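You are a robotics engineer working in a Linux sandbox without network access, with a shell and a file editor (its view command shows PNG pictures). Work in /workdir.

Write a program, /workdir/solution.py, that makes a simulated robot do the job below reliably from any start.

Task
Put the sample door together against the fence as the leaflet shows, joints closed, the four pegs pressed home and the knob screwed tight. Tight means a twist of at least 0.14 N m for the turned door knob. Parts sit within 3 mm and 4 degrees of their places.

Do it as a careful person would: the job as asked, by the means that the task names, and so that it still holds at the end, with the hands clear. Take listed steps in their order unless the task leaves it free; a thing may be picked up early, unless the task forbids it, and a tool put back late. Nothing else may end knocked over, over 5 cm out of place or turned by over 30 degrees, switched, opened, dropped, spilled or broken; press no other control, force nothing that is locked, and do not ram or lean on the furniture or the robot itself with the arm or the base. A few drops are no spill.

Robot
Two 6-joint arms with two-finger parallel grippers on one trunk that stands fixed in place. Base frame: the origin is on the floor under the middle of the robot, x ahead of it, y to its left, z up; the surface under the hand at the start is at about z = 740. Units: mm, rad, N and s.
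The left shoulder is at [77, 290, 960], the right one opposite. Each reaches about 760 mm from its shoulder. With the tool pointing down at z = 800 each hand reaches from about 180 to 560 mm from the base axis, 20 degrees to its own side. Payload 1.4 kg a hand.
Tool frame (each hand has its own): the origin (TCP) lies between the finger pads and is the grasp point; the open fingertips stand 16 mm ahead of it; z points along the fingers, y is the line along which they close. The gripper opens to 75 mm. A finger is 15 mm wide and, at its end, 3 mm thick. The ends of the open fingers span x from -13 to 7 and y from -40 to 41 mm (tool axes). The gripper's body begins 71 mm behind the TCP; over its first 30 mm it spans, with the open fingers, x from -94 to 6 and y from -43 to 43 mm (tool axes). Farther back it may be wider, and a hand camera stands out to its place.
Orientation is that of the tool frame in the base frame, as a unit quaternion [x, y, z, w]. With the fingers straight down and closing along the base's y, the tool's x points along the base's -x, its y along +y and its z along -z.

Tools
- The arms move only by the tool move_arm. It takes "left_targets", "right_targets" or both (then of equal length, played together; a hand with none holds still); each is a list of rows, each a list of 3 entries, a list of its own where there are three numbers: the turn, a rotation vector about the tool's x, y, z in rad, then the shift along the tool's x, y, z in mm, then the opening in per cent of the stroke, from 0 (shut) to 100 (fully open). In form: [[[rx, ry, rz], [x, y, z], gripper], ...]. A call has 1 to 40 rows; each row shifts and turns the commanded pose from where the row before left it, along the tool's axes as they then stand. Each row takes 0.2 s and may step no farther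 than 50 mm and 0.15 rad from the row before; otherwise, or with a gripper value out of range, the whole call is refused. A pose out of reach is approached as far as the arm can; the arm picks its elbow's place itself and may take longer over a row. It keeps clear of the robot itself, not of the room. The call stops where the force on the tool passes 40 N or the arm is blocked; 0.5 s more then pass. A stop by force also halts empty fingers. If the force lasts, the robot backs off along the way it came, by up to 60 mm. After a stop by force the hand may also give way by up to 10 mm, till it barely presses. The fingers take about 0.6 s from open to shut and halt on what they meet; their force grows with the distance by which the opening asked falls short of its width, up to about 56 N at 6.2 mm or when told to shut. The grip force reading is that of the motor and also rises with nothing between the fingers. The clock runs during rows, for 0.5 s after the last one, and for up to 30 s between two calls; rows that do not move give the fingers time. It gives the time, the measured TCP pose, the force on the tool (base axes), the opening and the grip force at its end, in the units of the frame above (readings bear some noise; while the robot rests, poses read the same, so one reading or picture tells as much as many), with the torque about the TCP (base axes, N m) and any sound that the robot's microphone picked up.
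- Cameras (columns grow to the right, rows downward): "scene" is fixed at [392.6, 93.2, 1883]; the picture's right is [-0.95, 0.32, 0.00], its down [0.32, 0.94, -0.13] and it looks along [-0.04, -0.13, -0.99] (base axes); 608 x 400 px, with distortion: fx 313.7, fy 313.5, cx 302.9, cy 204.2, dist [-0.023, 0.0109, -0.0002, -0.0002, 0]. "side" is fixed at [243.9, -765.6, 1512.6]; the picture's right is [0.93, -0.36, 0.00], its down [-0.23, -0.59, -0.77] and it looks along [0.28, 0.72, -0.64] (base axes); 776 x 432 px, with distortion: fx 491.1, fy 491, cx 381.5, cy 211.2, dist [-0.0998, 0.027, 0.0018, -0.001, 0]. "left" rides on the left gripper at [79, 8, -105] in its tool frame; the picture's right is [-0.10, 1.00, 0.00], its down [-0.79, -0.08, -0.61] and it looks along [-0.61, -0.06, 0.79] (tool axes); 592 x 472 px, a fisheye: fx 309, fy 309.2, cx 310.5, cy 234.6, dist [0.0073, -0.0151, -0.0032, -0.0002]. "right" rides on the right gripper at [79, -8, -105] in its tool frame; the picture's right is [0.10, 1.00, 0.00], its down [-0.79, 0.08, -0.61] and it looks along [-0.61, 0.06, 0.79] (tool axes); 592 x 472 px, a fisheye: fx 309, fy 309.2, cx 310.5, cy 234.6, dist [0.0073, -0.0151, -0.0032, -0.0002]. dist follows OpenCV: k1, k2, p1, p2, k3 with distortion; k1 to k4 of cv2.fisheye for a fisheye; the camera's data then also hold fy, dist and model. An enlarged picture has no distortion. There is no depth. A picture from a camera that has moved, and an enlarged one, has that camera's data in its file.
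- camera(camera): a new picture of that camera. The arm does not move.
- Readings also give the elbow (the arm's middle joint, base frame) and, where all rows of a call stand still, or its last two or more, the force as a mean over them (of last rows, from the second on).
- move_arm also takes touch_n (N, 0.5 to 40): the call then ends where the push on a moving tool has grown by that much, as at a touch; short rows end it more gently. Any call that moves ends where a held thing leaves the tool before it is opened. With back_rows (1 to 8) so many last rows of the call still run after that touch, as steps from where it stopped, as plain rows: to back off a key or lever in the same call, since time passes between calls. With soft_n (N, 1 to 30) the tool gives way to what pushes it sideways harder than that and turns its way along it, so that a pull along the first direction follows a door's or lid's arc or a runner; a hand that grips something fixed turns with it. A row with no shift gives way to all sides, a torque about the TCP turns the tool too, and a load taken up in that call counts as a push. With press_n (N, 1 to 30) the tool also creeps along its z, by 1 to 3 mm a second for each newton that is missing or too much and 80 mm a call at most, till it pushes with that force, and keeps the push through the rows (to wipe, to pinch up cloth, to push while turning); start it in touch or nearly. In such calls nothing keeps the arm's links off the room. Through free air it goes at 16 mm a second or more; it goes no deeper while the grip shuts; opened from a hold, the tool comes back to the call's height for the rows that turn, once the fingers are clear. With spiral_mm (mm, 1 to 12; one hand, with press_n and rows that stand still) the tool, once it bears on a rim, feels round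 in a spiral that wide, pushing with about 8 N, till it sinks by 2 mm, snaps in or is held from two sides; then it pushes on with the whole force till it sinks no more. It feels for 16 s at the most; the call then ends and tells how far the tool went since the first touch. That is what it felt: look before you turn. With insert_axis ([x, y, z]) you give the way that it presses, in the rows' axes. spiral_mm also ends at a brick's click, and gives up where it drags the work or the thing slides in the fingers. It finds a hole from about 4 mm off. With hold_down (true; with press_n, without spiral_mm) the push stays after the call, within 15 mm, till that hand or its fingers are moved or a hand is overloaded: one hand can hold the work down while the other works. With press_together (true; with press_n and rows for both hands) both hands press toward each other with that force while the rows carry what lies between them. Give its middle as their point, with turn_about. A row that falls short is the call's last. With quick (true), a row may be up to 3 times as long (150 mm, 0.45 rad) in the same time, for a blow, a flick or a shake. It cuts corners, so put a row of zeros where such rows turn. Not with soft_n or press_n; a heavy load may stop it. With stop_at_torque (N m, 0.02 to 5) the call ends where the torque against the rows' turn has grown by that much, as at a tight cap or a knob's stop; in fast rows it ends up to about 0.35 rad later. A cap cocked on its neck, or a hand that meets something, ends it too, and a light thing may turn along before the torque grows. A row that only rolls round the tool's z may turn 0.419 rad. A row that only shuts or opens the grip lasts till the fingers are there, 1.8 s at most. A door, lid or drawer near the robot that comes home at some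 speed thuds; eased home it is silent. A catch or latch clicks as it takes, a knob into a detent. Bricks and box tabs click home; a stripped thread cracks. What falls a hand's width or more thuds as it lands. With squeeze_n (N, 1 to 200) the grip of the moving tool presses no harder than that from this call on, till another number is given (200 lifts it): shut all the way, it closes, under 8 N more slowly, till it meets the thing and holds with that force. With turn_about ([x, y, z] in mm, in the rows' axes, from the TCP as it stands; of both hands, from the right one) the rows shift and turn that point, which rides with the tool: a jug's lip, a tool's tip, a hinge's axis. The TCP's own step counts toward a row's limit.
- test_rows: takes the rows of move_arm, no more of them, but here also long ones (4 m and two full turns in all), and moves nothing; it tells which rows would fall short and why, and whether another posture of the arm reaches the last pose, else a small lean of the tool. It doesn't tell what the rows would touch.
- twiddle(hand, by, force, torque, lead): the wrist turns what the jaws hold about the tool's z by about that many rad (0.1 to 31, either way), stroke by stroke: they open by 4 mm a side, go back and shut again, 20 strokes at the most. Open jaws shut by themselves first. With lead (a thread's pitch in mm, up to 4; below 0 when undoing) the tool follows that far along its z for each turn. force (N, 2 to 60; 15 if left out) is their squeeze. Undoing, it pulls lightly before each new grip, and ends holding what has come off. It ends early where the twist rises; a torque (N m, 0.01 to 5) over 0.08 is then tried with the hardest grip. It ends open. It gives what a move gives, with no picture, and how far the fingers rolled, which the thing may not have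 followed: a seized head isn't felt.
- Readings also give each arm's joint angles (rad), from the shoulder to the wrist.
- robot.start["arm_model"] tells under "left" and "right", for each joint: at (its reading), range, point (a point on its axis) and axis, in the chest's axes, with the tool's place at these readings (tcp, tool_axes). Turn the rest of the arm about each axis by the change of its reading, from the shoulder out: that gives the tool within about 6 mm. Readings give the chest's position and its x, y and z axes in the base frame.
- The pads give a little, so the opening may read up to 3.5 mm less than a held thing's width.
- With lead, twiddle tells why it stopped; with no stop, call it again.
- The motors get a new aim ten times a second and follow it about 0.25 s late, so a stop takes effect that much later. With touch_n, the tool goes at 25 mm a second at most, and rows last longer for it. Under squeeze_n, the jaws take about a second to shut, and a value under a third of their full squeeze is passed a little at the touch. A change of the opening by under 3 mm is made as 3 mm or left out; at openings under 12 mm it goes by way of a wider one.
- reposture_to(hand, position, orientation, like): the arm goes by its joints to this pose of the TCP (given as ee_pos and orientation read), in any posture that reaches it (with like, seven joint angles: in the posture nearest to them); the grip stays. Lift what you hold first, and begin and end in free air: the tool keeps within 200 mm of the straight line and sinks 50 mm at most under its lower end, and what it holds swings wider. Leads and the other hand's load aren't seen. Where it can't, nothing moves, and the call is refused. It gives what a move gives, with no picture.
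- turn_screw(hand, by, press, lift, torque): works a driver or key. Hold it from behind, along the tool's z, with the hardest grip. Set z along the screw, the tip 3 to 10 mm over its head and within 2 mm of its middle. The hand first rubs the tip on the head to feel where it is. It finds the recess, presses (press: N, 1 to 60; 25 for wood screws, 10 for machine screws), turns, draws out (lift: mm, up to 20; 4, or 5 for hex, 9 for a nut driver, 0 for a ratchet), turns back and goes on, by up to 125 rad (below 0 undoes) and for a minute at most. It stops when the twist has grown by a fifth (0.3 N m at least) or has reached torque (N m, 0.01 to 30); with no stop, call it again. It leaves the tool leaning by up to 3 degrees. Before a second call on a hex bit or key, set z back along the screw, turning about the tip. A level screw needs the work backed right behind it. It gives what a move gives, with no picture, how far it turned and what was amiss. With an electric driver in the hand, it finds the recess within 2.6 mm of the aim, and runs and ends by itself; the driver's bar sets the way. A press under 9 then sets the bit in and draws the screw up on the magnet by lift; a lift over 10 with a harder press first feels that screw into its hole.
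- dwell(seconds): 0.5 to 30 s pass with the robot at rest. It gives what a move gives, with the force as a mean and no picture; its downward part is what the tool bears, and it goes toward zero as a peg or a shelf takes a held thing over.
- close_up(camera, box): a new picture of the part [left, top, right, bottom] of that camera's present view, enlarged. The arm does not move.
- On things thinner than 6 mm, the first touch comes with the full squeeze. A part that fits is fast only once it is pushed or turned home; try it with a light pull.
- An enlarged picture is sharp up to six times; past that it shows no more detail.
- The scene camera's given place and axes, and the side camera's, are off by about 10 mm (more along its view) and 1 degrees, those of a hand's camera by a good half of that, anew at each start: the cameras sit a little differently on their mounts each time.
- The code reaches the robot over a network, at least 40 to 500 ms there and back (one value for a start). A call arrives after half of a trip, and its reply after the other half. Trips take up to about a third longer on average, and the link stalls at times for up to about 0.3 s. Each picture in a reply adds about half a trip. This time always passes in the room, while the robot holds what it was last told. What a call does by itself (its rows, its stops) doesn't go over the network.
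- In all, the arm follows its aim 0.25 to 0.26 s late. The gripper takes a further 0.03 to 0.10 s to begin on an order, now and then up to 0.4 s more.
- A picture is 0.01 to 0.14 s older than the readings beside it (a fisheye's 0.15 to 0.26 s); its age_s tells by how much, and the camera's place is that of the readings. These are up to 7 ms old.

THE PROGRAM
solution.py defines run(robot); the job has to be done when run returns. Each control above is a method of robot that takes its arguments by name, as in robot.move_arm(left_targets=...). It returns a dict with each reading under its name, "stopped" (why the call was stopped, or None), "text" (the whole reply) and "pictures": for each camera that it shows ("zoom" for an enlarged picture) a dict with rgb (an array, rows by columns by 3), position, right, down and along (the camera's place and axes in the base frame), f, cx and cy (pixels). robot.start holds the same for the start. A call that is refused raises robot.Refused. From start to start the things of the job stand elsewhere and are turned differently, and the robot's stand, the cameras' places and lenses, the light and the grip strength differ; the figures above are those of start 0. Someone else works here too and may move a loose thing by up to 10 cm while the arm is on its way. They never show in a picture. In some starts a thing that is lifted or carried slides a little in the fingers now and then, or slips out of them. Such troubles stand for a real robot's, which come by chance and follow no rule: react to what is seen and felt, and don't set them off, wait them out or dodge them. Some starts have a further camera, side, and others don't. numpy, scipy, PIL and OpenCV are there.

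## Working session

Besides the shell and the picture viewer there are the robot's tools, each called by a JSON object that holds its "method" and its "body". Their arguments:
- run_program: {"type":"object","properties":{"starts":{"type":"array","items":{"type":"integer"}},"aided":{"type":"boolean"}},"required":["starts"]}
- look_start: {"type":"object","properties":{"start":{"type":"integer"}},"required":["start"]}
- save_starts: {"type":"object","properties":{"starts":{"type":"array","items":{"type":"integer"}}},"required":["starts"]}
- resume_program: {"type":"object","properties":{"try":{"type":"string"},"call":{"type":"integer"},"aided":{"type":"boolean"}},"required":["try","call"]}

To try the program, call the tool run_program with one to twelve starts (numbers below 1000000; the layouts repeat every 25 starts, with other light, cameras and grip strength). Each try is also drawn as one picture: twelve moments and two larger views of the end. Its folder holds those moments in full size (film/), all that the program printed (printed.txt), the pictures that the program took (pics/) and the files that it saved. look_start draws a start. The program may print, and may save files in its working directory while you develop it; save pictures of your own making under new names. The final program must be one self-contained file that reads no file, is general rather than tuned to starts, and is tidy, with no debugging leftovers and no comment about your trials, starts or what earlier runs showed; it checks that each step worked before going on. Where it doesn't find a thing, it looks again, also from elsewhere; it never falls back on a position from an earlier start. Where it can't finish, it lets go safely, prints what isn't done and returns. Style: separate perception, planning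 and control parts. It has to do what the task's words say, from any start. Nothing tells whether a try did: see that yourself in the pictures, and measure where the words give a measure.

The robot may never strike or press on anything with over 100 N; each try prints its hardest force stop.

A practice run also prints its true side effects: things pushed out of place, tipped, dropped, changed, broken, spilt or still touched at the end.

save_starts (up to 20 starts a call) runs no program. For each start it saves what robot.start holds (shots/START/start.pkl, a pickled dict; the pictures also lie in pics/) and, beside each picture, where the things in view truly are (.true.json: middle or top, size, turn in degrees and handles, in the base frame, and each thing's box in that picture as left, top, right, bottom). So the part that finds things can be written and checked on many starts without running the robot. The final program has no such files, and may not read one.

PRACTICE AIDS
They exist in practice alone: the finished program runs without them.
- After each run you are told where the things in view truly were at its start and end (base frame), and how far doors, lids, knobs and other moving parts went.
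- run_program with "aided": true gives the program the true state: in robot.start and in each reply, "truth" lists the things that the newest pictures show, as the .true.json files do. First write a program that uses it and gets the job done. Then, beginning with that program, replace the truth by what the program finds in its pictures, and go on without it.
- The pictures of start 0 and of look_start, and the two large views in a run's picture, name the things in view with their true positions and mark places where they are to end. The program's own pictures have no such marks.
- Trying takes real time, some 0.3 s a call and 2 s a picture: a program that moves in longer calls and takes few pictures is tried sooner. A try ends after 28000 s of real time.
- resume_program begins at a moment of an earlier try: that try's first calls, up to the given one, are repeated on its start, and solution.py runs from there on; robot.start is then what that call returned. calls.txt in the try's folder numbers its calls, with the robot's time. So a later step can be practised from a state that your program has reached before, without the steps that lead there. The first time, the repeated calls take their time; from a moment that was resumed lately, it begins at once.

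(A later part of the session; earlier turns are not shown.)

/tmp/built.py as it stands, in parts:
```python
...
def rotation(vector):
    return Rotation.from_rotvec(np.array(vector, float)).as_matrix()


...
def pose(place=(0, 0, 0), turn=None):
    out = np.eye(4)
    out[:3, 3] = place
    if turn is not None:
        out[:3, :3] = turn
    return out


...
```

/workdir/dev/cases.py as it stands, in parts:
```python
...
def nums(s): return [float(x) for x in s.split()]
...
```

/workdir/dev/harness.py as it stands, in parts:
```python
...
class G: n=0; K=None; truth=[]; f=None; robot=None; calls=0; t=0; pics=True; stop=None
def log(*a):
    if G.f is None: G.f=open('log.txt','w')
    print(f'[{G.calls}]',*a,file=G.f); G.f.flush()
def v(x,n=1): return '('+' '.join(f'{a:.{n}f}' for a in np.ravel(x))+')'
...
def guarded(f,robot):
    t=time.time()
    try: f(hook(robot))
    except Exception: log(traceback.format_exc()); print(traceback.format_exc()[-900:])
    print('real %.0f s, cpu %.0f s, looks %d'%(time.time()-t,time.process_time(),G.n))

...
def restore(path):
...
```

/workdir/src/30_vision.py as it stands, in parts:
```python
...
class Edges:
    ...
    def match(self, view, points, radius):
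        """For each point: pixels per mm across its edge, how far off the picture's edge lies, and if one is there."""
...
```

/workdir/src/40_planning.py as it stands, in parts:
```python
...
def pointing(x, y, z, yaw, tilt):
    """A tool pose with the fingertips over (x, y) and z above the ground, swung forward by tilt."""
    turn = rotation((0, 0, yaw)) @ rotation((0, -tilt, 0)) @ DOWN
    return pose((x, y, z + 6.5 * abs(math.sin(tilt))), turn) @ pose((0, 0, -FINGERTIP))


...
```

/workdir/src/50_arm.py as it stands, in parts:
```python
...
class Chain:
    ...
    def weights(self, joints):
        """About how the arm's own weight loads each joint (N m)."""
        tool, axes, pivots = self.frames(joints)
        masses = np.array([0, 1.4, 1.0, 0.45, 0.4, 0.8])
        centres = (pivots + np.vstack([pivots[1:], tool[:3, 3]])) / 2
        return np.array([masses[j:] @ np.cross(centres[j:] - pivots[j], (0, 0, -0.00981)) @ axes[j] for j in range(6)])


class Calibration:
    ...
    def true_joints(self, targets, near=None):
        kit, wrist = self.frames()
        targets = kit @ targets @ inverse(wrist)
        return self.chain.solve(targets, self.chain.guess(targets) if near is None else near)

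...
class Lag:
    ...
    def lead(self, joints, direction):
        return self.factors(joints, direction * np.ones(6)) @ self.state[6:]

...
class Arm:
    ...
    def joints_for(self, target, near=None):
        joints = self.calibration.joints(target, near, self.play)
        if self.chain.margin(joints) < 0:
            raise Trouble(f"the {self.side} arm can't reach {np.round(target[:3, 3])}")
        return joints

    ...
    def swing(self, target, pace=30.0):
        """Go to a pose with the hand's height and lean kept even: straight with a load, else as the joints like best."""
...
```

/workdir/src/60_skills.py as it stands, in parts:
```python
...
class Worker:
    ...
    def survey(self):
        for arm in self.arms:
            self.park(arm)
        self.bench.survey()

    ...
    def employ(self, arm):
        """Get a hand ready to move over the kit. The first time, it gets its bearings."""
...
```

```bash
cd /workdir && cat > /tmp/j1.py <<'E'
import sys; sys.path.insert(0,'/workdir/dev')
from cases import *
for run in sorted(glob.glob('runs/031_*')):
    cp=max(int(f.split('_')[-1][:-4]) for f in glob.glob(f'{run}/cp_*.pkl')); j=restore(f'{run[5:]}/cp_{cp}.pkl'); side='r'; seen=set()
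    print(run,G.K[:2,3],[np.round([a.chain.low,a.chain.high],2).tolist() for a in j.worker.arms] if run.endswith('t0') else '')
    for l in open(run+'/log.txt'):
        m=re.match(r'\[(\d+)\] (swing (.)|line) \(([^)]*)\) err \(([^)]*)\)',l)
        if m:
            side=m[3] or side; arm=j.worker.arms[side=='r']; x,y,z,h,t=nums(m[4]); T=pose((x,y,z),rotation((0,0,np.radians(h)))@rotation((0,-np.radians(t),0))@DOWN)
            q=arm.calibration.true_joints(T)
            if q[0]*(1 if side=='l' else -1)>0.78 and (round(x/20),round(y/20),round(z/30)) not in seen: seen.add((round(x/20),round(y/20),round(z/30))); print('  ',m[1],side,m[4],'q',q,'e',nums(m[5])[:3])
E
python3 /tmp/j1.py
```

```text
runs/031_start0 [460.  20.] [[[-2.58, -1.54, 0.5, -1.54, 0.03, -2.06], [3.02, 2.06, 3.05, 1.54, 3.11, 2.06]], [[-2.58, -1.54, 0.5, -1.54, 0.03, -2.06], [3.02, 2.06, 3.05, 1.54, 3.11, 2.06]]]
   2 r -306.5 -476.9 228.0 -60.2 2.4 q [-0.95 -0.2   2.01  1.3   1.58  0.09] e [1.7, -0.5, -3.7]
   35 r -284.9 -539.0 232.6 -63.0 6.5 q [-1.01 -0.02  1.82  1.23  1.58  0.07] e [-1.9, -1.0, 0.8]
   42 l -129.1 -110.1 68.2 0.1 28.0 q [1.04 0.75 1.44 0.7  1.98 1.  ] e [-0.6, -1.1, -1.2]
   45 l -130.1 -110.0 21.7 0.2 28.0 q [1.04 0.83 1.5  0.56 1.98 1.  ] e [-0.5, 1.7, -1.8]
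   49 l -114.1 -109.3 21.7 0.1 28.0 q [1.01 0.85 1.46 0.57 1.97 0.97] e [1.6, -0.0, -0.5]
   50 l -90.8 -109.0 21.7 -0.0 28.0 q [0.96 0.9  1.38 0.59 1.96 0.92] e [2.5, 0.6, 0.3]
   53 l -95.1 -110.9 68.2 -0.0 28.4 q [0.98 0.81 1.33 0.72 1.97 0.93] e [-1.6, -0.8, -0.8]
   127 l -100.3 -0.0 70.0 -90.1 0.1 q [ 0.83  0.76  1.42  0.97  1.57 -0.73] e [2.1, 2.0, 0.4]
   129 l -100.4 -0.0 42.8 -90.1 0.3 q [ 0.83  0.8   1.46  0.88  1.56 -0.73] e [-0.0, 0.5, 1.9]
   140 l -139.8 -2.0 68.1 0.1 15.0 q [0.83 0.51 1.82 0.65 1.76 0.83] e [-1.3, -3.6, 0.3]
   143 l -138.9 -2.8 21.6 0.3 15.0 q [0.83 0.62 1.87 0.49 1.76 0.83] e [0.2, -0.9, -1.9]
   145 l -122.9 -2.0 21.6 0.3 15.0 q [0.8  0.65 1.82 0.51 1.75 0.8 ] e [2.7, 4.1, -4.6]
   492 l -68.1 -144.9 69.2 -52.8 28.0 q [0.91 0.88 1.23 0.55 1.57 0.  ] e [0.7, -0.3, -1.9]
   497 l -68.0 -145.6 38.2 -52.8 28.0 q [0.91 0.93 1.27 0.46 1.57 0.  ] e [-1.3, 0.4, -1.3]
   503 l -66.5 -145.5 90.7 -51.7 28.2 q [0.91 0.86 1.18 0.62 1.58 0.02] e [-1.5, 0.6, 0.2]
   586 l -110.2 0.5 69.3 0.1 20.0 q [0.8  0.53 1.8  0.58 1.82 0.78] e [-2.3, -0.1, -0.6]
runs/031_start11 [460. -30.] 
   2 r -306.3 -476.7 227.6 -60.2 2.4 q [-1.12 -0.02  1.84  1.29  1.58 -0.07] e [1.1, 1.3, -2.2]
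   35 r -283.2 -474.9 232.2 -61.1 3.2 q [-1.04 -0.    1.8   1.3   1.58  0.02] e [-1.7, 1.0, -1.1]
   42 l -128.8 -110.6 68.2 0.2 28.0 q [1.08 0.96 1.04 0.91 1.99 1.05] e [-1.6, -1.9, 0.0]
   45 l -129.0 -110.5 21.7 0.3 28.0 q [1.09 1.02 1.12 0.77 1.99 1.05] e [-2.7, 1.2, -2.5]
   48 l -113.0 -109.5 21.7 0.2 28.0 q [1.06 1.05 1.07 0.78 1.99 1.02] e [2.6, 1.8, -0.1]
   49 l -90.8 -108.7 21.7 0.0 28.0 q [1.02 1.1  0.98 0.81 1.97 0.97] e [4.5, -1.1, 0.5]
   52 l -95.5 -104.3 68.2 1.0 28.1 q [1.02 1.01 0.95 0.93 1.98 1.  ] e [-2.5, 3.1, -3.5]
   78 l -81.0 28.8 67.9 -89.8 10.0 q [ 0.79  0.76  1.4   0.87  1.45 -0.76] e [-0.4, -0.9, -0.8]
   81 l -81.1 30.8 41.9 -89.7 10.0 q [ 0.78  0.79  1.45  0.78  1.45 -0.76] e [0.6, -0.7, 1.2]
   87 l -83.0 35.7 72.1 -89.2 8.8 q [ 0.78  0.74  1.41  0.89  1.46 -0.76] e [1.9, -2.9, 5.9]
   127 l -100.5 1.6 70.8 -90.1 9.8 q [ 0.86  0.78  1.34  0.89  1.46 -0.69] e [-0.1, -1.4, 0.5]
   129 l -100.5 1.5 43.6 -90.0 9.9 q [ 0.86  0.82  1.39  0.81  1.46 -0.69] e [0.2, -0.5, 1.1]
   516 l -68.3 -141.5 68.8 -55.6 35.0 q [0.96 0.95 1.13 0.46 1.57 0.  ] e [6.7, -3.7, 1.4]
   521 l -68.5 -141.9 37.8 -55.6 35.0 q [0.96 1.   1.17 0.37 1.57 0.  ] e [6.9, -4.6, 6.2]
   532 l -76.6 -139.4 68.8 -56.1 35.9 q [0.97 0.91 1.22 0.4  1.57 0.  ] e [6.5, -8.2, 10.5]
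   589 l -69.8 -139.8 87.4 -56.0 35.1 q [ 0.96  0.92  1.12  0.5   1.56 -0.  ] e [1.3, -1.5, 2.8]
runs/031_start12 [510.  70.] 
   2 r -306.4 -476.6 227.7 -60.2 2.4 q [-0.79 -0.27  2.03  1.35  1.59  0.27] e [2.8, -2.3, -2.9]
   76 r -328.5 -555.5 231.7 -59.2 3.9 q [-1.07 -0.1   1.87  1.31  1.58 -0.03] e [-5.4, 3.4, 0.6]
   368 l -77.5 -109.9 68.2 -0.0 27.0 q [0.84 0.84 1.26 0.69 1.88 0.73] e [0.5, -2.3, -1.9]
   370 l -77.5 -109.9 21.2 -0.0 27.0 q [0.84 0.92 1.33 0.56 1.89 0.73] e [-0.2, -0.5, -0.6]
   375 l -75.5 -110.2 68.2 0.2 26.9 q [0.84 0.85 1.25 0.7  1.88 0.73] e [-1.2, 1.2, 0.3]
   536 l -100.6 -64.6 67.0 -90.2 0.0 q [ 0.82  0.99  0.99  1.17  1.55 -0.8 ] e [0.1, -0.3, 2.0]
   543 l -100.4 -64.6 41.0 -90.3 0.0 q [ 0.83  1.02  1.04  1.09  1.55 -0.81] e [-0.1, -2.6, 1.3]
   633 l -141.2 -23.4 25.7 -1.7 25.0 q [0.79 0.57 1.93 0.3  1.84 0.66] e [-0.1, -2.2, 1.8]
   727 l -78.9 -110.3 21.2 -0.0 27.0 q [0.84 0.91 1.33 0.56 1.89 0.74] e [-0.3, -0.3, -1.4]
runs/031_start15 [510.  20.] 
   2 r -306.3 -476.6 227.7 -60.2 2.4 q [-0.89 -0.11  1.91  1.3   1.59  0.17] e [0.1, 0.9, -2.8]
   15 r -327.4 -512.3 229.0 -60.0 2.0 q [-1.04 -0.03  1.84  1.31  1.59  0.02] e [-1.2, -1.1, -0.2]
   168 l -141.7 -0.4 68.0 -0.0 32.0 q [0.81 0.49 1.9  0.36 1.97 0.74] e [-0.0, 0.1, -0.9]
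   171 l -141.0 -0.1 21.5 -0.0 32.0 q [0.81 0.6  1.96 0.2  1.97 0.74] e [-0.7, 1.4, -1.2]
   176 l -125.0 -0.5 21.5 -0.0 32.0 q [0.78 0.63 1.9  0.21 1.96 0.71] e [2.7, 0.9, -0.1]
   332 l -79.6 -109.7 67.8 -0.0 35.0 q [0.88 0.91 1.18 0.64 2.03 0.8 ] e [-2.0, 0.7, -2.4]
   334 l -79.6 -109.7 20.8 -0.0 35.0 q [0.88 0.99 1.24 0.51 2.03 0.8 ] e [-0.1, 0.2, -0.4]
   338 l -79.9 -110.2 67.8 0.2 35.2 q [0.88 0.91 1.18 0.64 2.04 0.8 ] e [-1.0, -0.9, 2.3]
   498 l -50.1 -143.0 68.9 -46.5 35.0 q [0.8  0.98 1.08 0.48 1.57 0.  ] e [-1.0, -2.1, -1.3]
   503 l -50.5 -143.8 37.8 -46.6 35.0 q [0.8  1.02 1.12 0.39 1.57 0.  ] e [-1.7, -1.2, -0.4]
   511 l -49.7 -143.7 91.3 -45.8 35.2 q [0.8  0.96 1.04 0.54 1.58 0.01] e [-0.8, 0.5, 1.4]
runs/031_start3 [510.  20.] 
   2 r -306.2 -476.7 227.7 -60.2 2.4 q [-0.93 -0.11  1.94  1.29  1.57  0.12] e [0.6, 1.5, -2.7]
   72 r -320.7 -506.5 235.2 -59.2 1.1 q [-1.04 -0.03  1.83  1.33  1.57 -0.01] e [-2.8, 1.8, -0.3]
   129 l -100.4 -25.1 70.9 -89.8 0.2 q [ 0.78  0.98  1.03  1.15  1.56 -0.76] e [1.9, 0.7, 0.5]
   131 l -100.4 -25.0 43.8 -89.8 0.2 q [ 0.78  1.01  1.08  1.06  1.56 -0.76] e [0.0, 1.0, -0.0]
   142 l -140.2 -2.7 68.0 -0.4 32.0 q [0.83 0.48 1.94 0.35 1.96 0.76] e [0.4, -2.9, 0.9]
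   145 l -139.3 -2.6 21.5 -0.3 32.0 q [0.82 0.59 1.99 0.19 1.97 0.76] e [-1.5, 2.2, -2.0]
   148 l -123.3 -2.6 21.5 -0.3 32.0 q [0.79 0.62 1.94 0.2  1.95 0.73] e [2.3, 0.6, 0.3]
   203 l -77.5 -109.9 68.2 -0.0 27.0 q [0.85 0.98 1.04 0.83 1.91 0.82] e [-0.5, 1.2, -3.1]
   205 l -77.5 -109.9 21.2 -0.0 27.0 q [0.85 1.04 1.11 0.69 1.91 0.82] e [0.5, 0.9, -0.5]
   209 l -77.2 -111.9 68.2 -0.1 27.6 q [0.86 0.98 1.04 0.82 1.92 0.82] e [-0.3, -1.4, 0.9]
   306 l -77.6 -110.1 21.2 -0.0 27.0 q [0.85 1.04 1.11 0.69 1.91 0.82] e [0.9, 0.3, -1.0]
runs/031_start8 [510. -80.] 
   2 r -306.5 -476.6 227.8 -60.2 2.4 q [-0.99  0.28  1.51  1.32  1.58  0.05] e [0.1, -0.0, -3.4]
   38 r -342.8 -443.7 236.6 -58.2 7.8 q [-1.03  0.02  1.77  1.23  1.57 -0.03] e [2.3, -2.1, 2.1]
   45 l -115.2 -25.3 67.9 -89.8 10.0 q [ 0.92  1.3   0.38  1.32  1.46 -0.63] e [1.3, -1.8, -2.5]
   48 l -115.5 -24.6 41.9 -89.9 10.0 q [ 0.92  1.26  0.57  1.18  1.46 -0.63] e [-0.2, -1.0, 1.6]
   161 l -126.9 108.5 68.2 0.3 28.0 q [0.79 0.52 1.85 0.44 1.92 0.74] e [-1.5, -0.3, -1.2]
   164 l -126.8 108.3 21.7 0.4 28.0 q [0.79 0.62 1.9  0.28 1.92 0.75] e [-0.7, 0.4, -3.5]
   184 l -100.3 3.3 71.7 -89.9 20.1 q [ 0.83  0.94  1.08  0.86  1.34 -0.7 ] e [-0.8, -0.8, 0.6]
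   186 l -100.3 2.8 43.5 -89.9 20.1 q [ 0.83  0.97  1.13  0.78  1.34 -0.7 ] e [-1.2, -1.4, -0.9]
   248 l -140.5 -0.1 67.4 -0.4 40.0 q [1.04 0.72 1.56 0.48 2.15 0.92] e [-1.9, -1.3, -2.7]
   251 l -140.9 0.0 20.9 -0.3 40.0 q [1.04 0.82 1.6  0.34 2.16 0.92] e [-1.1, 2.9, -5.4]
   254 l -124.9 0.4 20.9 -0.3 40.0 q [1.01 0.84 1.56 0.34 2.14 0.89] e [5.6, 1.9, -0.0]
   256 l -84.9 0.7 20.9 -0.2 40.0 q [0.94 0.91 1.44 0.36 2.12 0.81] e [3.4, 1.8, 0.3]
   257 l -64.9 0.8 20.9 -0.2 40.0 q [0.9  0.95 1.36 0.37 2.1  0.78] e [4.2, 1.3, 0.2]
   258 l -44.9 1.0 20.9 -0.1 40.0 q [0.87 0.99 1.28 0.4  2.09 0.75] e [3.0, 1.2, -0.0]
   259 l -24.9 1.1 20.9 -0.1 40.0 q [0.84 1.04 1.18 0.43 2.07 0.72] e [3.4, 1.7, 0.1]
   260 l -4.9 1.2 20.9 -0.0 40.0 q [0.81 1.1  1.07 0.47 2.06 0.69] e [4.4, 2.5, 0.3]
   264 l 0.6 3.4 67.4 0.1 40.0 q [0.8  1.04 0.99 0.6  2.06 0.68] e [0.2, -0.4, 1.1]
   302 l -33.3 -0.1 68.0 0.0 32.0 q [0.82 1.04 0.93 0.78 1.97 0.75] e [-0.5, 0.9, 1.1]
   357 l -69.5 2.1 68.3 0.3 25.0 q [0.84 1.01 0.97 0.88 1.89 0.81] e [0.4, 0.2, 2.2]
   582 l -127.3 -111.0 68.8 -58.4 35.0 q [ 1.01  1.    1.06  0.48  1.57 -0.  ] e [-10.8, -6.6, 7.0]
   587 l -127.9 -111.3 37.8 -58.5 35.0 q [ 1.01  1.04  1.1   0.4   1.57 -0.  ] e [-2.9, -3.1, 4.1]
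   599 l -127.3 -109.9 88.2 -60.9 35.1 q [ 1.    0.97  1.03  0.54  1.54 -0.04] e [-0.4, -1.4, 5.3]
```

```bash
cd /workdir && cat > /tmp/lag.py <<'E'
import sys; sys.path.insert(0,'/workdir/dev')
from cases import *
def show(run,cps,side):
    for cp in cps:
        j=restore(f'{run}/cp_{cp}.pkl'); a=j.worker.arms[side]; s=np.degrees(a.lag.state[6:]).reshape(4,6); d=np.degrees(np.sqrt(np.diag(a.lag.covariance)))[6:].reshape(4,6)
        print(run[4:],cp,a.side[0],'b',s[0],'w',s[1],'f',s[2],'fw',s[3], 'sd_w',d[1,1:4], 'cmd',np.linalg.norm(np.sqrt(np.diag(a.lag.covariance))[:3]).round(1))
for run in sorted(glob.glob('runs/031_*')):
    cps=sorted(int(f.split('_')[-1][:-4]) for f in glob.glob(f'{run}/cp_*.pkl'))
    if run.endswith('11'): show(run[5:],[cps[2],cps[8],cps[14],368,490,547,635,cps[-1]],0)
    else: show(run[5:],[cps[len(cps)//2],cps[-1]],0)
    show(run[5:],[cps[-1]],1)
j=restore('031_start11/cp_490.pkl'); a=j.worker.arms[0]
for q in ([0.96,1.,1.17,0.37,1.57,0],[1.09,1.02,1.12,0.77,1.99,1.05],[0.3,.8,1.4,.9,1.57,0],[.8,.6,1.96,.2,1.97,.74],PARKED): print(a.chain.weights(np.array(q)), np.degrees(a.lag.lead(np.array(q),1)), np.degrees(a.lag.lead(np.array(q),-1)))
E
python3 /tmp/lag.py
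```

```text
start0 277 l b [ 0.13  0.13 -0.22  0.17  0.    0.15] w [ 0.   -0.02 -0.02 -0.11 -0.35 -0.06] f [0.35 1.28 0.92 0.76 0.66 0.75] fw [ 0.    0.1  -0.04 -0.08 -0.02 -0.02] sd_w [0.02 0.05 0.22] cmd 1.7
start0 819 l b [ 0.07  0.1   0.   -0.15 -0.1  -0.06] w [ 0.   -0.02 -0.03 -0.05 -0.4  -0.05] f [0.35 1.27 0.94 0.79 0.65 0.74] fw [ 0.    0.1  -0.03 -0.04  0.03 -0.03] sd_w [0.02 0.05 0.14] cmd 1.6
start0 819 r b [ 0.06 -0.11 -0.62  0.73 -0.51 -0.12] w [ 0.    0.01 -0.03 -0.03 -0.76  0.26] f [0.34 1.2  1.04 0.89 0.69 0.8 ] fw [ 0.    0.12  0.06  0.23  0.16 -0.09] sd_w [0.01 0.04 0.11] cmd 1.5
start11 102 l b [-0.06 -0.03 -0.44  0.23 -0.03  0.07] w [ 0.    0.01 -0.02  0.01 -0.24 -0.01] f [0.38 1.37 0.98 1.13 0.65 0.78] fw [0.   0.03 0.07 0.57 0.33 0.  ] sd_w [0.02 0.05 0.33] cmd 2.7
start11 232 l b [ 0.15 -0.32  0.04 -0.17  0.28  0.02] w [ 0.    0.01 -0.03  0.14 -0.3  -0.02] f [0.39 1.28 1.03 1.07 0.58 0.74] fw [ 0.    0.05 -0.05  0.33  0.47 -0.01] sd_w [0.02 0.05 0.28] cmd 1.9
start11 349 l b [ 0.18 -0.2  -0.18 -0.09  0.2   0.28] w [ 0.    0.02 -0.03  0.19 -0.3  -0.04] f [0.4  1.29 1.06 1.08 0.57 0.74] fw [ 0.    0.06  0.02  0.3   0.51 -0.  ] sd_w [0.02 0.05 0.27] cmd 1.7
start11 368 l b [ 0.18 -0.2  -0.18 -0.09  0.2   0.28] w [ 0.    0.02 -0.03  0.19 -0.3  -0.04] f [0.4  1.29 1.06 1.08 0.57 0.74] fw [ 0.    0.06  0.02  0.3   0.51 -0.  ] sd_w [0.02 0.05 0.27] cmd 1.7
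start11 490 l b [ 0.18 -0.2  -0.18 -0.09  0.2   0.28] w [ 0.    0.02 -0.03  0.19 -0.3  -0.04] f [0.4  1.29 1.06 1.08 0.57 0.74] fw [ 0.    0.06  0.02  0.3   0.51 -0.  ] sd_w [0.02 0.05 0.27] cmd 1.7
start11 547 l b [-0.15  0.15 -0.79  0.4   0.04  0.11] w [ 0.    0.02 -0.08  1.38 -0.32 -0.04] f [0.4  1.27 1.07 1.04 0.58 0.75] fw [ 0.    0.06  0.09  0.06  0.5  -0.01] sd_w [0.02 0.05 0.17] cmd 1.7
start11 635 l b [-0.32  0.51 -2.43 -0.17  0.22  0.58] w [ 0.    0.01 -0.1   1.27 -0.32 -0.05] f [0.38 1.23 1.05 1.03 0.57 0.75] fw [ 0.    0.08  0.18  0.03  0.56 -0.01] sd_w [0.02 0.05 0.17] cmd 1.7
start11 905 l b [-0.27  0.46 -2.37 -0.15  0.22  0.59] w [ 0.    0.01 -0.1   1.26 -0.32 -0.05] f [0.38 1.23 1.05 1.03 0.57 0.75] fw [ 0.    0.08  0.18  0.02  0.56 -0.01] sd_w [0.02 0.05 0.17] cmd 1.6
start11 905 r b [-0.06  0.05  0.43 -0.56 -0.4  -0.33] w [ 0.   -0.01 -0.04  0.06 -0.07 -0.01] f [0.29 1.23 0.92 0.97 0.64 0.78] fw [0.   0.1  0.02 0.11 0.12 0.02] sd_w [0.01 0.04 0.11] cmd 1.8
start12 376 l b [-0.38 -0.06 -0.18  0.02 -0.15  0.02] w [ 0.    0.   -0.05 -0.17 -0.41 -0.02] f [0.32 1.16 0.91 0.86 0.72 0.6 ] fw [ 0.    0.13 -0.02  0.18  0.14  0.04] sd_w [0.02 0.05 0.09] cmd 2.4
start12 796 l b [-0.19 -0.09  0.13  0.02  0.02  0.04] w [ 0.   -0.   -0.05 -0.09 -1.   -0.08] f [0.32 1.17 0.91 0.87 0.69 0.56] fw [0.   0.13 0.01 0.13 0.37 0.1 ] sd_w [0.01 0.04 0.08] cmd 3.0
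start12 796 r b [-0.44 -0.24 -0.61  0.55 -0.01  0.78] w [ 0.    0.05 -0.1   0.29 -0.28 -0.23] f [0.38 1.3  1.04 0.91 0.87 0.76] fw [ 0.    0.12  0.12  0.17 -0.45 -0.18] sd_w [0.02 0.05 0.2 ] cmd 2.1
start15 267 l b [ 0.06  0.14 -0.04 -0.16  0.03 -0.11] w [ 0.   -0.03 -0.02 -0.03 -0.9   0.01] f [0.41 1.25 1.02 0.77 0.61 0.67] fw [0.   0.09 0.09 0.18 0.57 0.  ] sd_w [0.02 0.05 0.14] cmd 2.0
start15 677 l b [-0.05  0.5  -0.39  0.   -0.04  0.12] w [ 0.   -0.04  0.02 -0.08 -0.68 -0.01] f [0.41 1.25 1.02 0.75 0.61 0.66] fw [ 0.    0.1  -0.01  0.15  0.71 -0.02] sd_w [0.02 0.04 0.08] cmd 2.9
start15 677 r b [ 0.16 -0.11  0.57 -0.46  0.02  0.18] w [ 0.   -0.02 -0.06  0.05 -0.6  -0.07] f [0.37 1.31 0.97 1.01 0.66 0.66] fw [ 0.    0.12  0.06  0.19  0.62 -0.02] sd_w [0.01 0.04 0.11] cmd 1.6
start3 231 l b [-0.09  0.   -0.27  0.2   0.05  0.03] w [ 0.   -0.03 -0.02 -0.22 -0.48 -0.23] f [0.33 1.33 0.99 0.76 0.62 0.64] fw [ 0.    0.1  -0.    0.28 -0.19  0.06] sd_w [0.02 0.05 0.14] cmd 2.1
start3 469 l b [ 0.44  0.3   0.25 -0.15 -0.06  0.02] w [ 0.   -0.02 -0.03 -0.13 -0.69 -0.26] f [0.28 1.29 0.99 0.74 0.62 0.63] fw [ 0.    0.1   0.01  0.14 -0.23  0.05] sd_w [0.02 0.04 0.09] cmd 3.8
start3 469 r b [ 0.   -0.09  0.32 -0.19 -0.12  0.41] w [ 0.   -0.03 -0.05 -0.04 -0.52 -0.14] f [0.31 1.31 1.08 1.01 0.57 0.67] fw [ 0.    0.11  0.07  0.16  0.37 -0.1 ] sd_w [0.02 0.05 0.14] cmd 5.1
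start8 344 l b [ 0.    0.29 -0.23 -0.31 -0.06 -0.02] w [ 0.   -0.06  0.04 -0.23 -0.38 -0.02] f [0.27 1.34 0.97 0.93 0.61 0.59] fw [ 0.    0.1  -0.04  0.19  0.61 -0.17] sd_w [0.02 0.05 0.13] cmd 1.7
start8 948 l b [ 0.88 -0.32  0.13 -0.13  0.13  0.22] w [ 0.   -0.06  0.04 -0.21 -0.36 -0.05] f [0.26 1.37 0.96 0.94 0.6  0.61] fw [ 0.    0.09  0.02  0.21  0.59 -0.23] sd_w [0.02 0.05 0.12] cmd 1.6
start8 948 r b [ 0.2  -0.17  0.03  0.21 -0.48 -0.32] w [ 0.   -0.01 -0.03 -0.07 -0.29  0.24] f [0.29 1.18 0.88 0.88 0.62 0.81] fw [0.   0.1  0.04 0.34 0.16 0.41] sd_w [0.01 0.04 0.09] cmd 2.2
[ 0.   13.35  6.05  1.07  0.   -0.  ] [0.58 1.61 0.71 1.34 0.77 1.02] [-0.22 -1.6  -1.44 -1.1  -0.38 -0.47]
[ 0.   12.94  5.54  0.51 -0.21 -0.  ] [0.58 1.58 0.72 1.06 0.94 1.02] [-0.22 -1.58 -1.41 -1.04 -0.42 -0.47]
[ 0.   11.22  4.99  0.07  0.   -0.  ] [0.58 1.46 0.72 0.84 0.77 1.02] [-0.22 -1.51 -1.39 -0.99 -0.38 -0.47]
[ 0.    9.53  4.63  0.73 -0.21  0.  ] [0.58 1.33 0.73 1.17 0.94 1.02] [-0.22 -1.43 -1.37 -1.06 -0.42 -0.47]
[0.   5.39 5.39 0.07 0.   0.  ] [0.58 1.03 0.72 0.84 0.77 1.02] [-0.22 -1.26 -1.41 -0.99 -0.38 -0.47]
```

```bash
cd /workdir && cat > solution.py <<'E'
import sys; sys.path.insert(0,'/workdir/dev')
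from harness import *
def main(robot):
    j=Job(robot); w=j.worker; w.survey(); arm=w.arms[0]; w.employ(arm)
    def rep(tag):
        log('LAG',tag,'q',v(arm.joints,2),'lag',v(np.degrees(arm.command-arm.joints),2),'F',v(arm.reply['left_wrist_force']),'M',v(arm.reply['left_torque'],2),arm.reply['left_elbow'])
    arm.lag.learn=lambda *a: np.eye(4)
    for x,y,h,t in ((-68,-40,-45,35),(-68,-100,-50,35),(-68,-142,-55.6,35),(-68,-142,-55.6,28),(-100,-142,-58,35),(-128,-110,0,28),(-68,-142,-55.6,35),(-68,-40,-45,35)):
        T=pointing(x+7,y-10,65,np.radians(h),np.radians(t))
        arm.swing(T); rep('swing')
        q=arm.joints_for(T)
        for d in (1,-1):
            arm.run([q-d*.06]); arm.run([q]); rep(f'from{-d}')
    log(arm.reply['text'])
def run(robot): guarded(main,robot)
E
```

```text
(no output)
```

{"method": "run_program", "body": {"starts": [11], "aided": true}}

```text
start 11: the program ran to its end; ended at 92 s after 41 calls; force stops 0; side effects: none; picture: runs/033_start11/film.png
truly, at the start (base frame, mm): tongued stile middle [344.0, -325.0, 771.0], turned 90.0 degrees; tenoned rail middle [500.0, -235.0, 766.0], turned -90.0 degrees; tenoned rail middle [500.0, -310.0, 766.0], turned -90.0 degrees; tongued board middle [350.0, 275.0, 766.0], turned -90.0 degrees; tongued board middle [424.0, 275.0, 766.0], turned -90.0 degrees; tongued board middle [498.0, 275.0, 766.0], turned -90.0 degrees; tongued board middle [572.0, 275.0, 766.0], turned -90.0 degrees; walnut peg middle [465.0, -405.0, 776.0], turned 0.0 degrees; walnut peg middle [503.0, -405.0, 776.0], turned 0.0 degrees; walnut peg middle [541.0, -405.0, 776.0], turned 0.0 degrees; walnut peg middle [579.0, -405.0, 776.0], turned 0.0 degrees; turned door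 knob middle [413.0, -386.0, 771.0], turned -163.0 degrees; sample door kit board middle [460.0, -30.0, 755.0], turned -90.0 degrees; grooved stile middle [572.0, -30.0, 766.0], turned -90.0 degrees
truly, at the end (base frame, mm): tongued stile middle [344.0, -325.0, 771.0], turned 90.0 degrees; tenoned rail middle [500.0, -235.0, 766.0], turned -90.0 degrees; tenoned rail middle [500.0, -310.0, 766.0], turned -90.0 degrees; tongued board middle [349.0, 275.0, 766.0], turned -90.0 degrees; tongued board middle [423.0, 275.0, 766.0], turned -90.0 degrees; tongued board middle [497.0, 275.0, 766.0], turned -90.0 degrees; tongued board middle [571.0, 275.0, 766.0], turned -90.0 degrees; walnut peg middle [465.0, -405.0, 776.0], turned 0.0 degrees; walnut peg middle [503.0, -405.0, 776.0], turned 0.0 degrees; walnut peg middle [541.0, -405.0, 776.0], turned 0.0 degrees; walnut peg middle [579.0, -405.0, 776.0], turned 0.0 degrees; turned door knob middle [413.0, -386.0, 771.0], turned -163.0 degrees; sample door kit board middle [460.0, -30.0, 755.0], turned -90.0 degrees; grooved stile middle [572.0, -30.0, 766.0], turned -90.0 degrees; sample door leaflet middle [753.0, -82.0, 873.0], turned -94.0 degrees
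Traceback (most recent call last):
  File "/workdir/dev/harness.py", line 78, in guarded
    try: f(hook(robot))
         ~^^^^^^^^^^^^^
  File "solution.py", line 13, in main
    arm.run([q-d*.06]); arm.run([q]); rep(f'from{-d}')
    ~~~~~~~^^^^^^^^^^^
  File "/workdir/src/50_arm.py", line 338, in run
    self.send([joints + self.lag.lead(joints, direction) + (0 if force is None else self.leaning(joints, force, point))
    ~~~~~~~~~^^^^^^^^^^^^^^^^^^^^^^^^^^^^^^^^^^^^^^^^^^^^^^^^^^^^^^^^^^^^^^^^^^^^^^^^^^^^^^^^^^^^^^^^^^^^^^^^^^^^^^^^^^
  File "/workdir/src/50_arm.py", line 319, in send
    raise Trouble(f"the {self.side} arm stopped short: {self.reply['stopped'] or 'out of reach'}")
lib.Trouble: the left arm stopped short: out of reach

real 81 s, cpu 12 s, looks 3
```

```bash
cd /workdir && wc -l src/* dev/*
```

```text
     14 src/00_head.py
     84 src/10_geometry.py
    208 src/20_models.py
    398 src/30_vision.py
    173 src/35_search.py
    202 src/38_bench.py
    394 src/40_planning.py
    442 src/50_arm.py
    418 src/60_skills.py
    194 src/70_job.py
      0 dev/__pycache__
     41 dev/bundle.py
     36 dev/cases.py
    168 dev/core0.py
     10 dev/crop.py
     10 dev/devlog.py
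      4 dev/ed.py
     62 dev/explib.py
     44 dev/finger.py
     53 dev/finger2.py
    100 dev/harness.py
     30 dev/kin.py
     10 dev/lagdata.py
     27 dev/lagfit.py
     36 dev/lib.py
      8 dev/mont.py
     17 dev/ortho.py
     49 dev/plan_test.py
     19 dev/plot.py
      3 dev/show.sh
      3 dev/sol_full.py
     15 dev/t1.py
     16 dev/t2.py
     17 dev/t3.py
     35 dev/t4.py
     23 dev/t5.py
     22 dev/t6.py
     21 dev/t7.py
     19 dev/t_hand.py
     17 dev/t_rev.py
     31 dev/t_search.py
   3473 totalwc: dev/__pycache__: Is a directory
```

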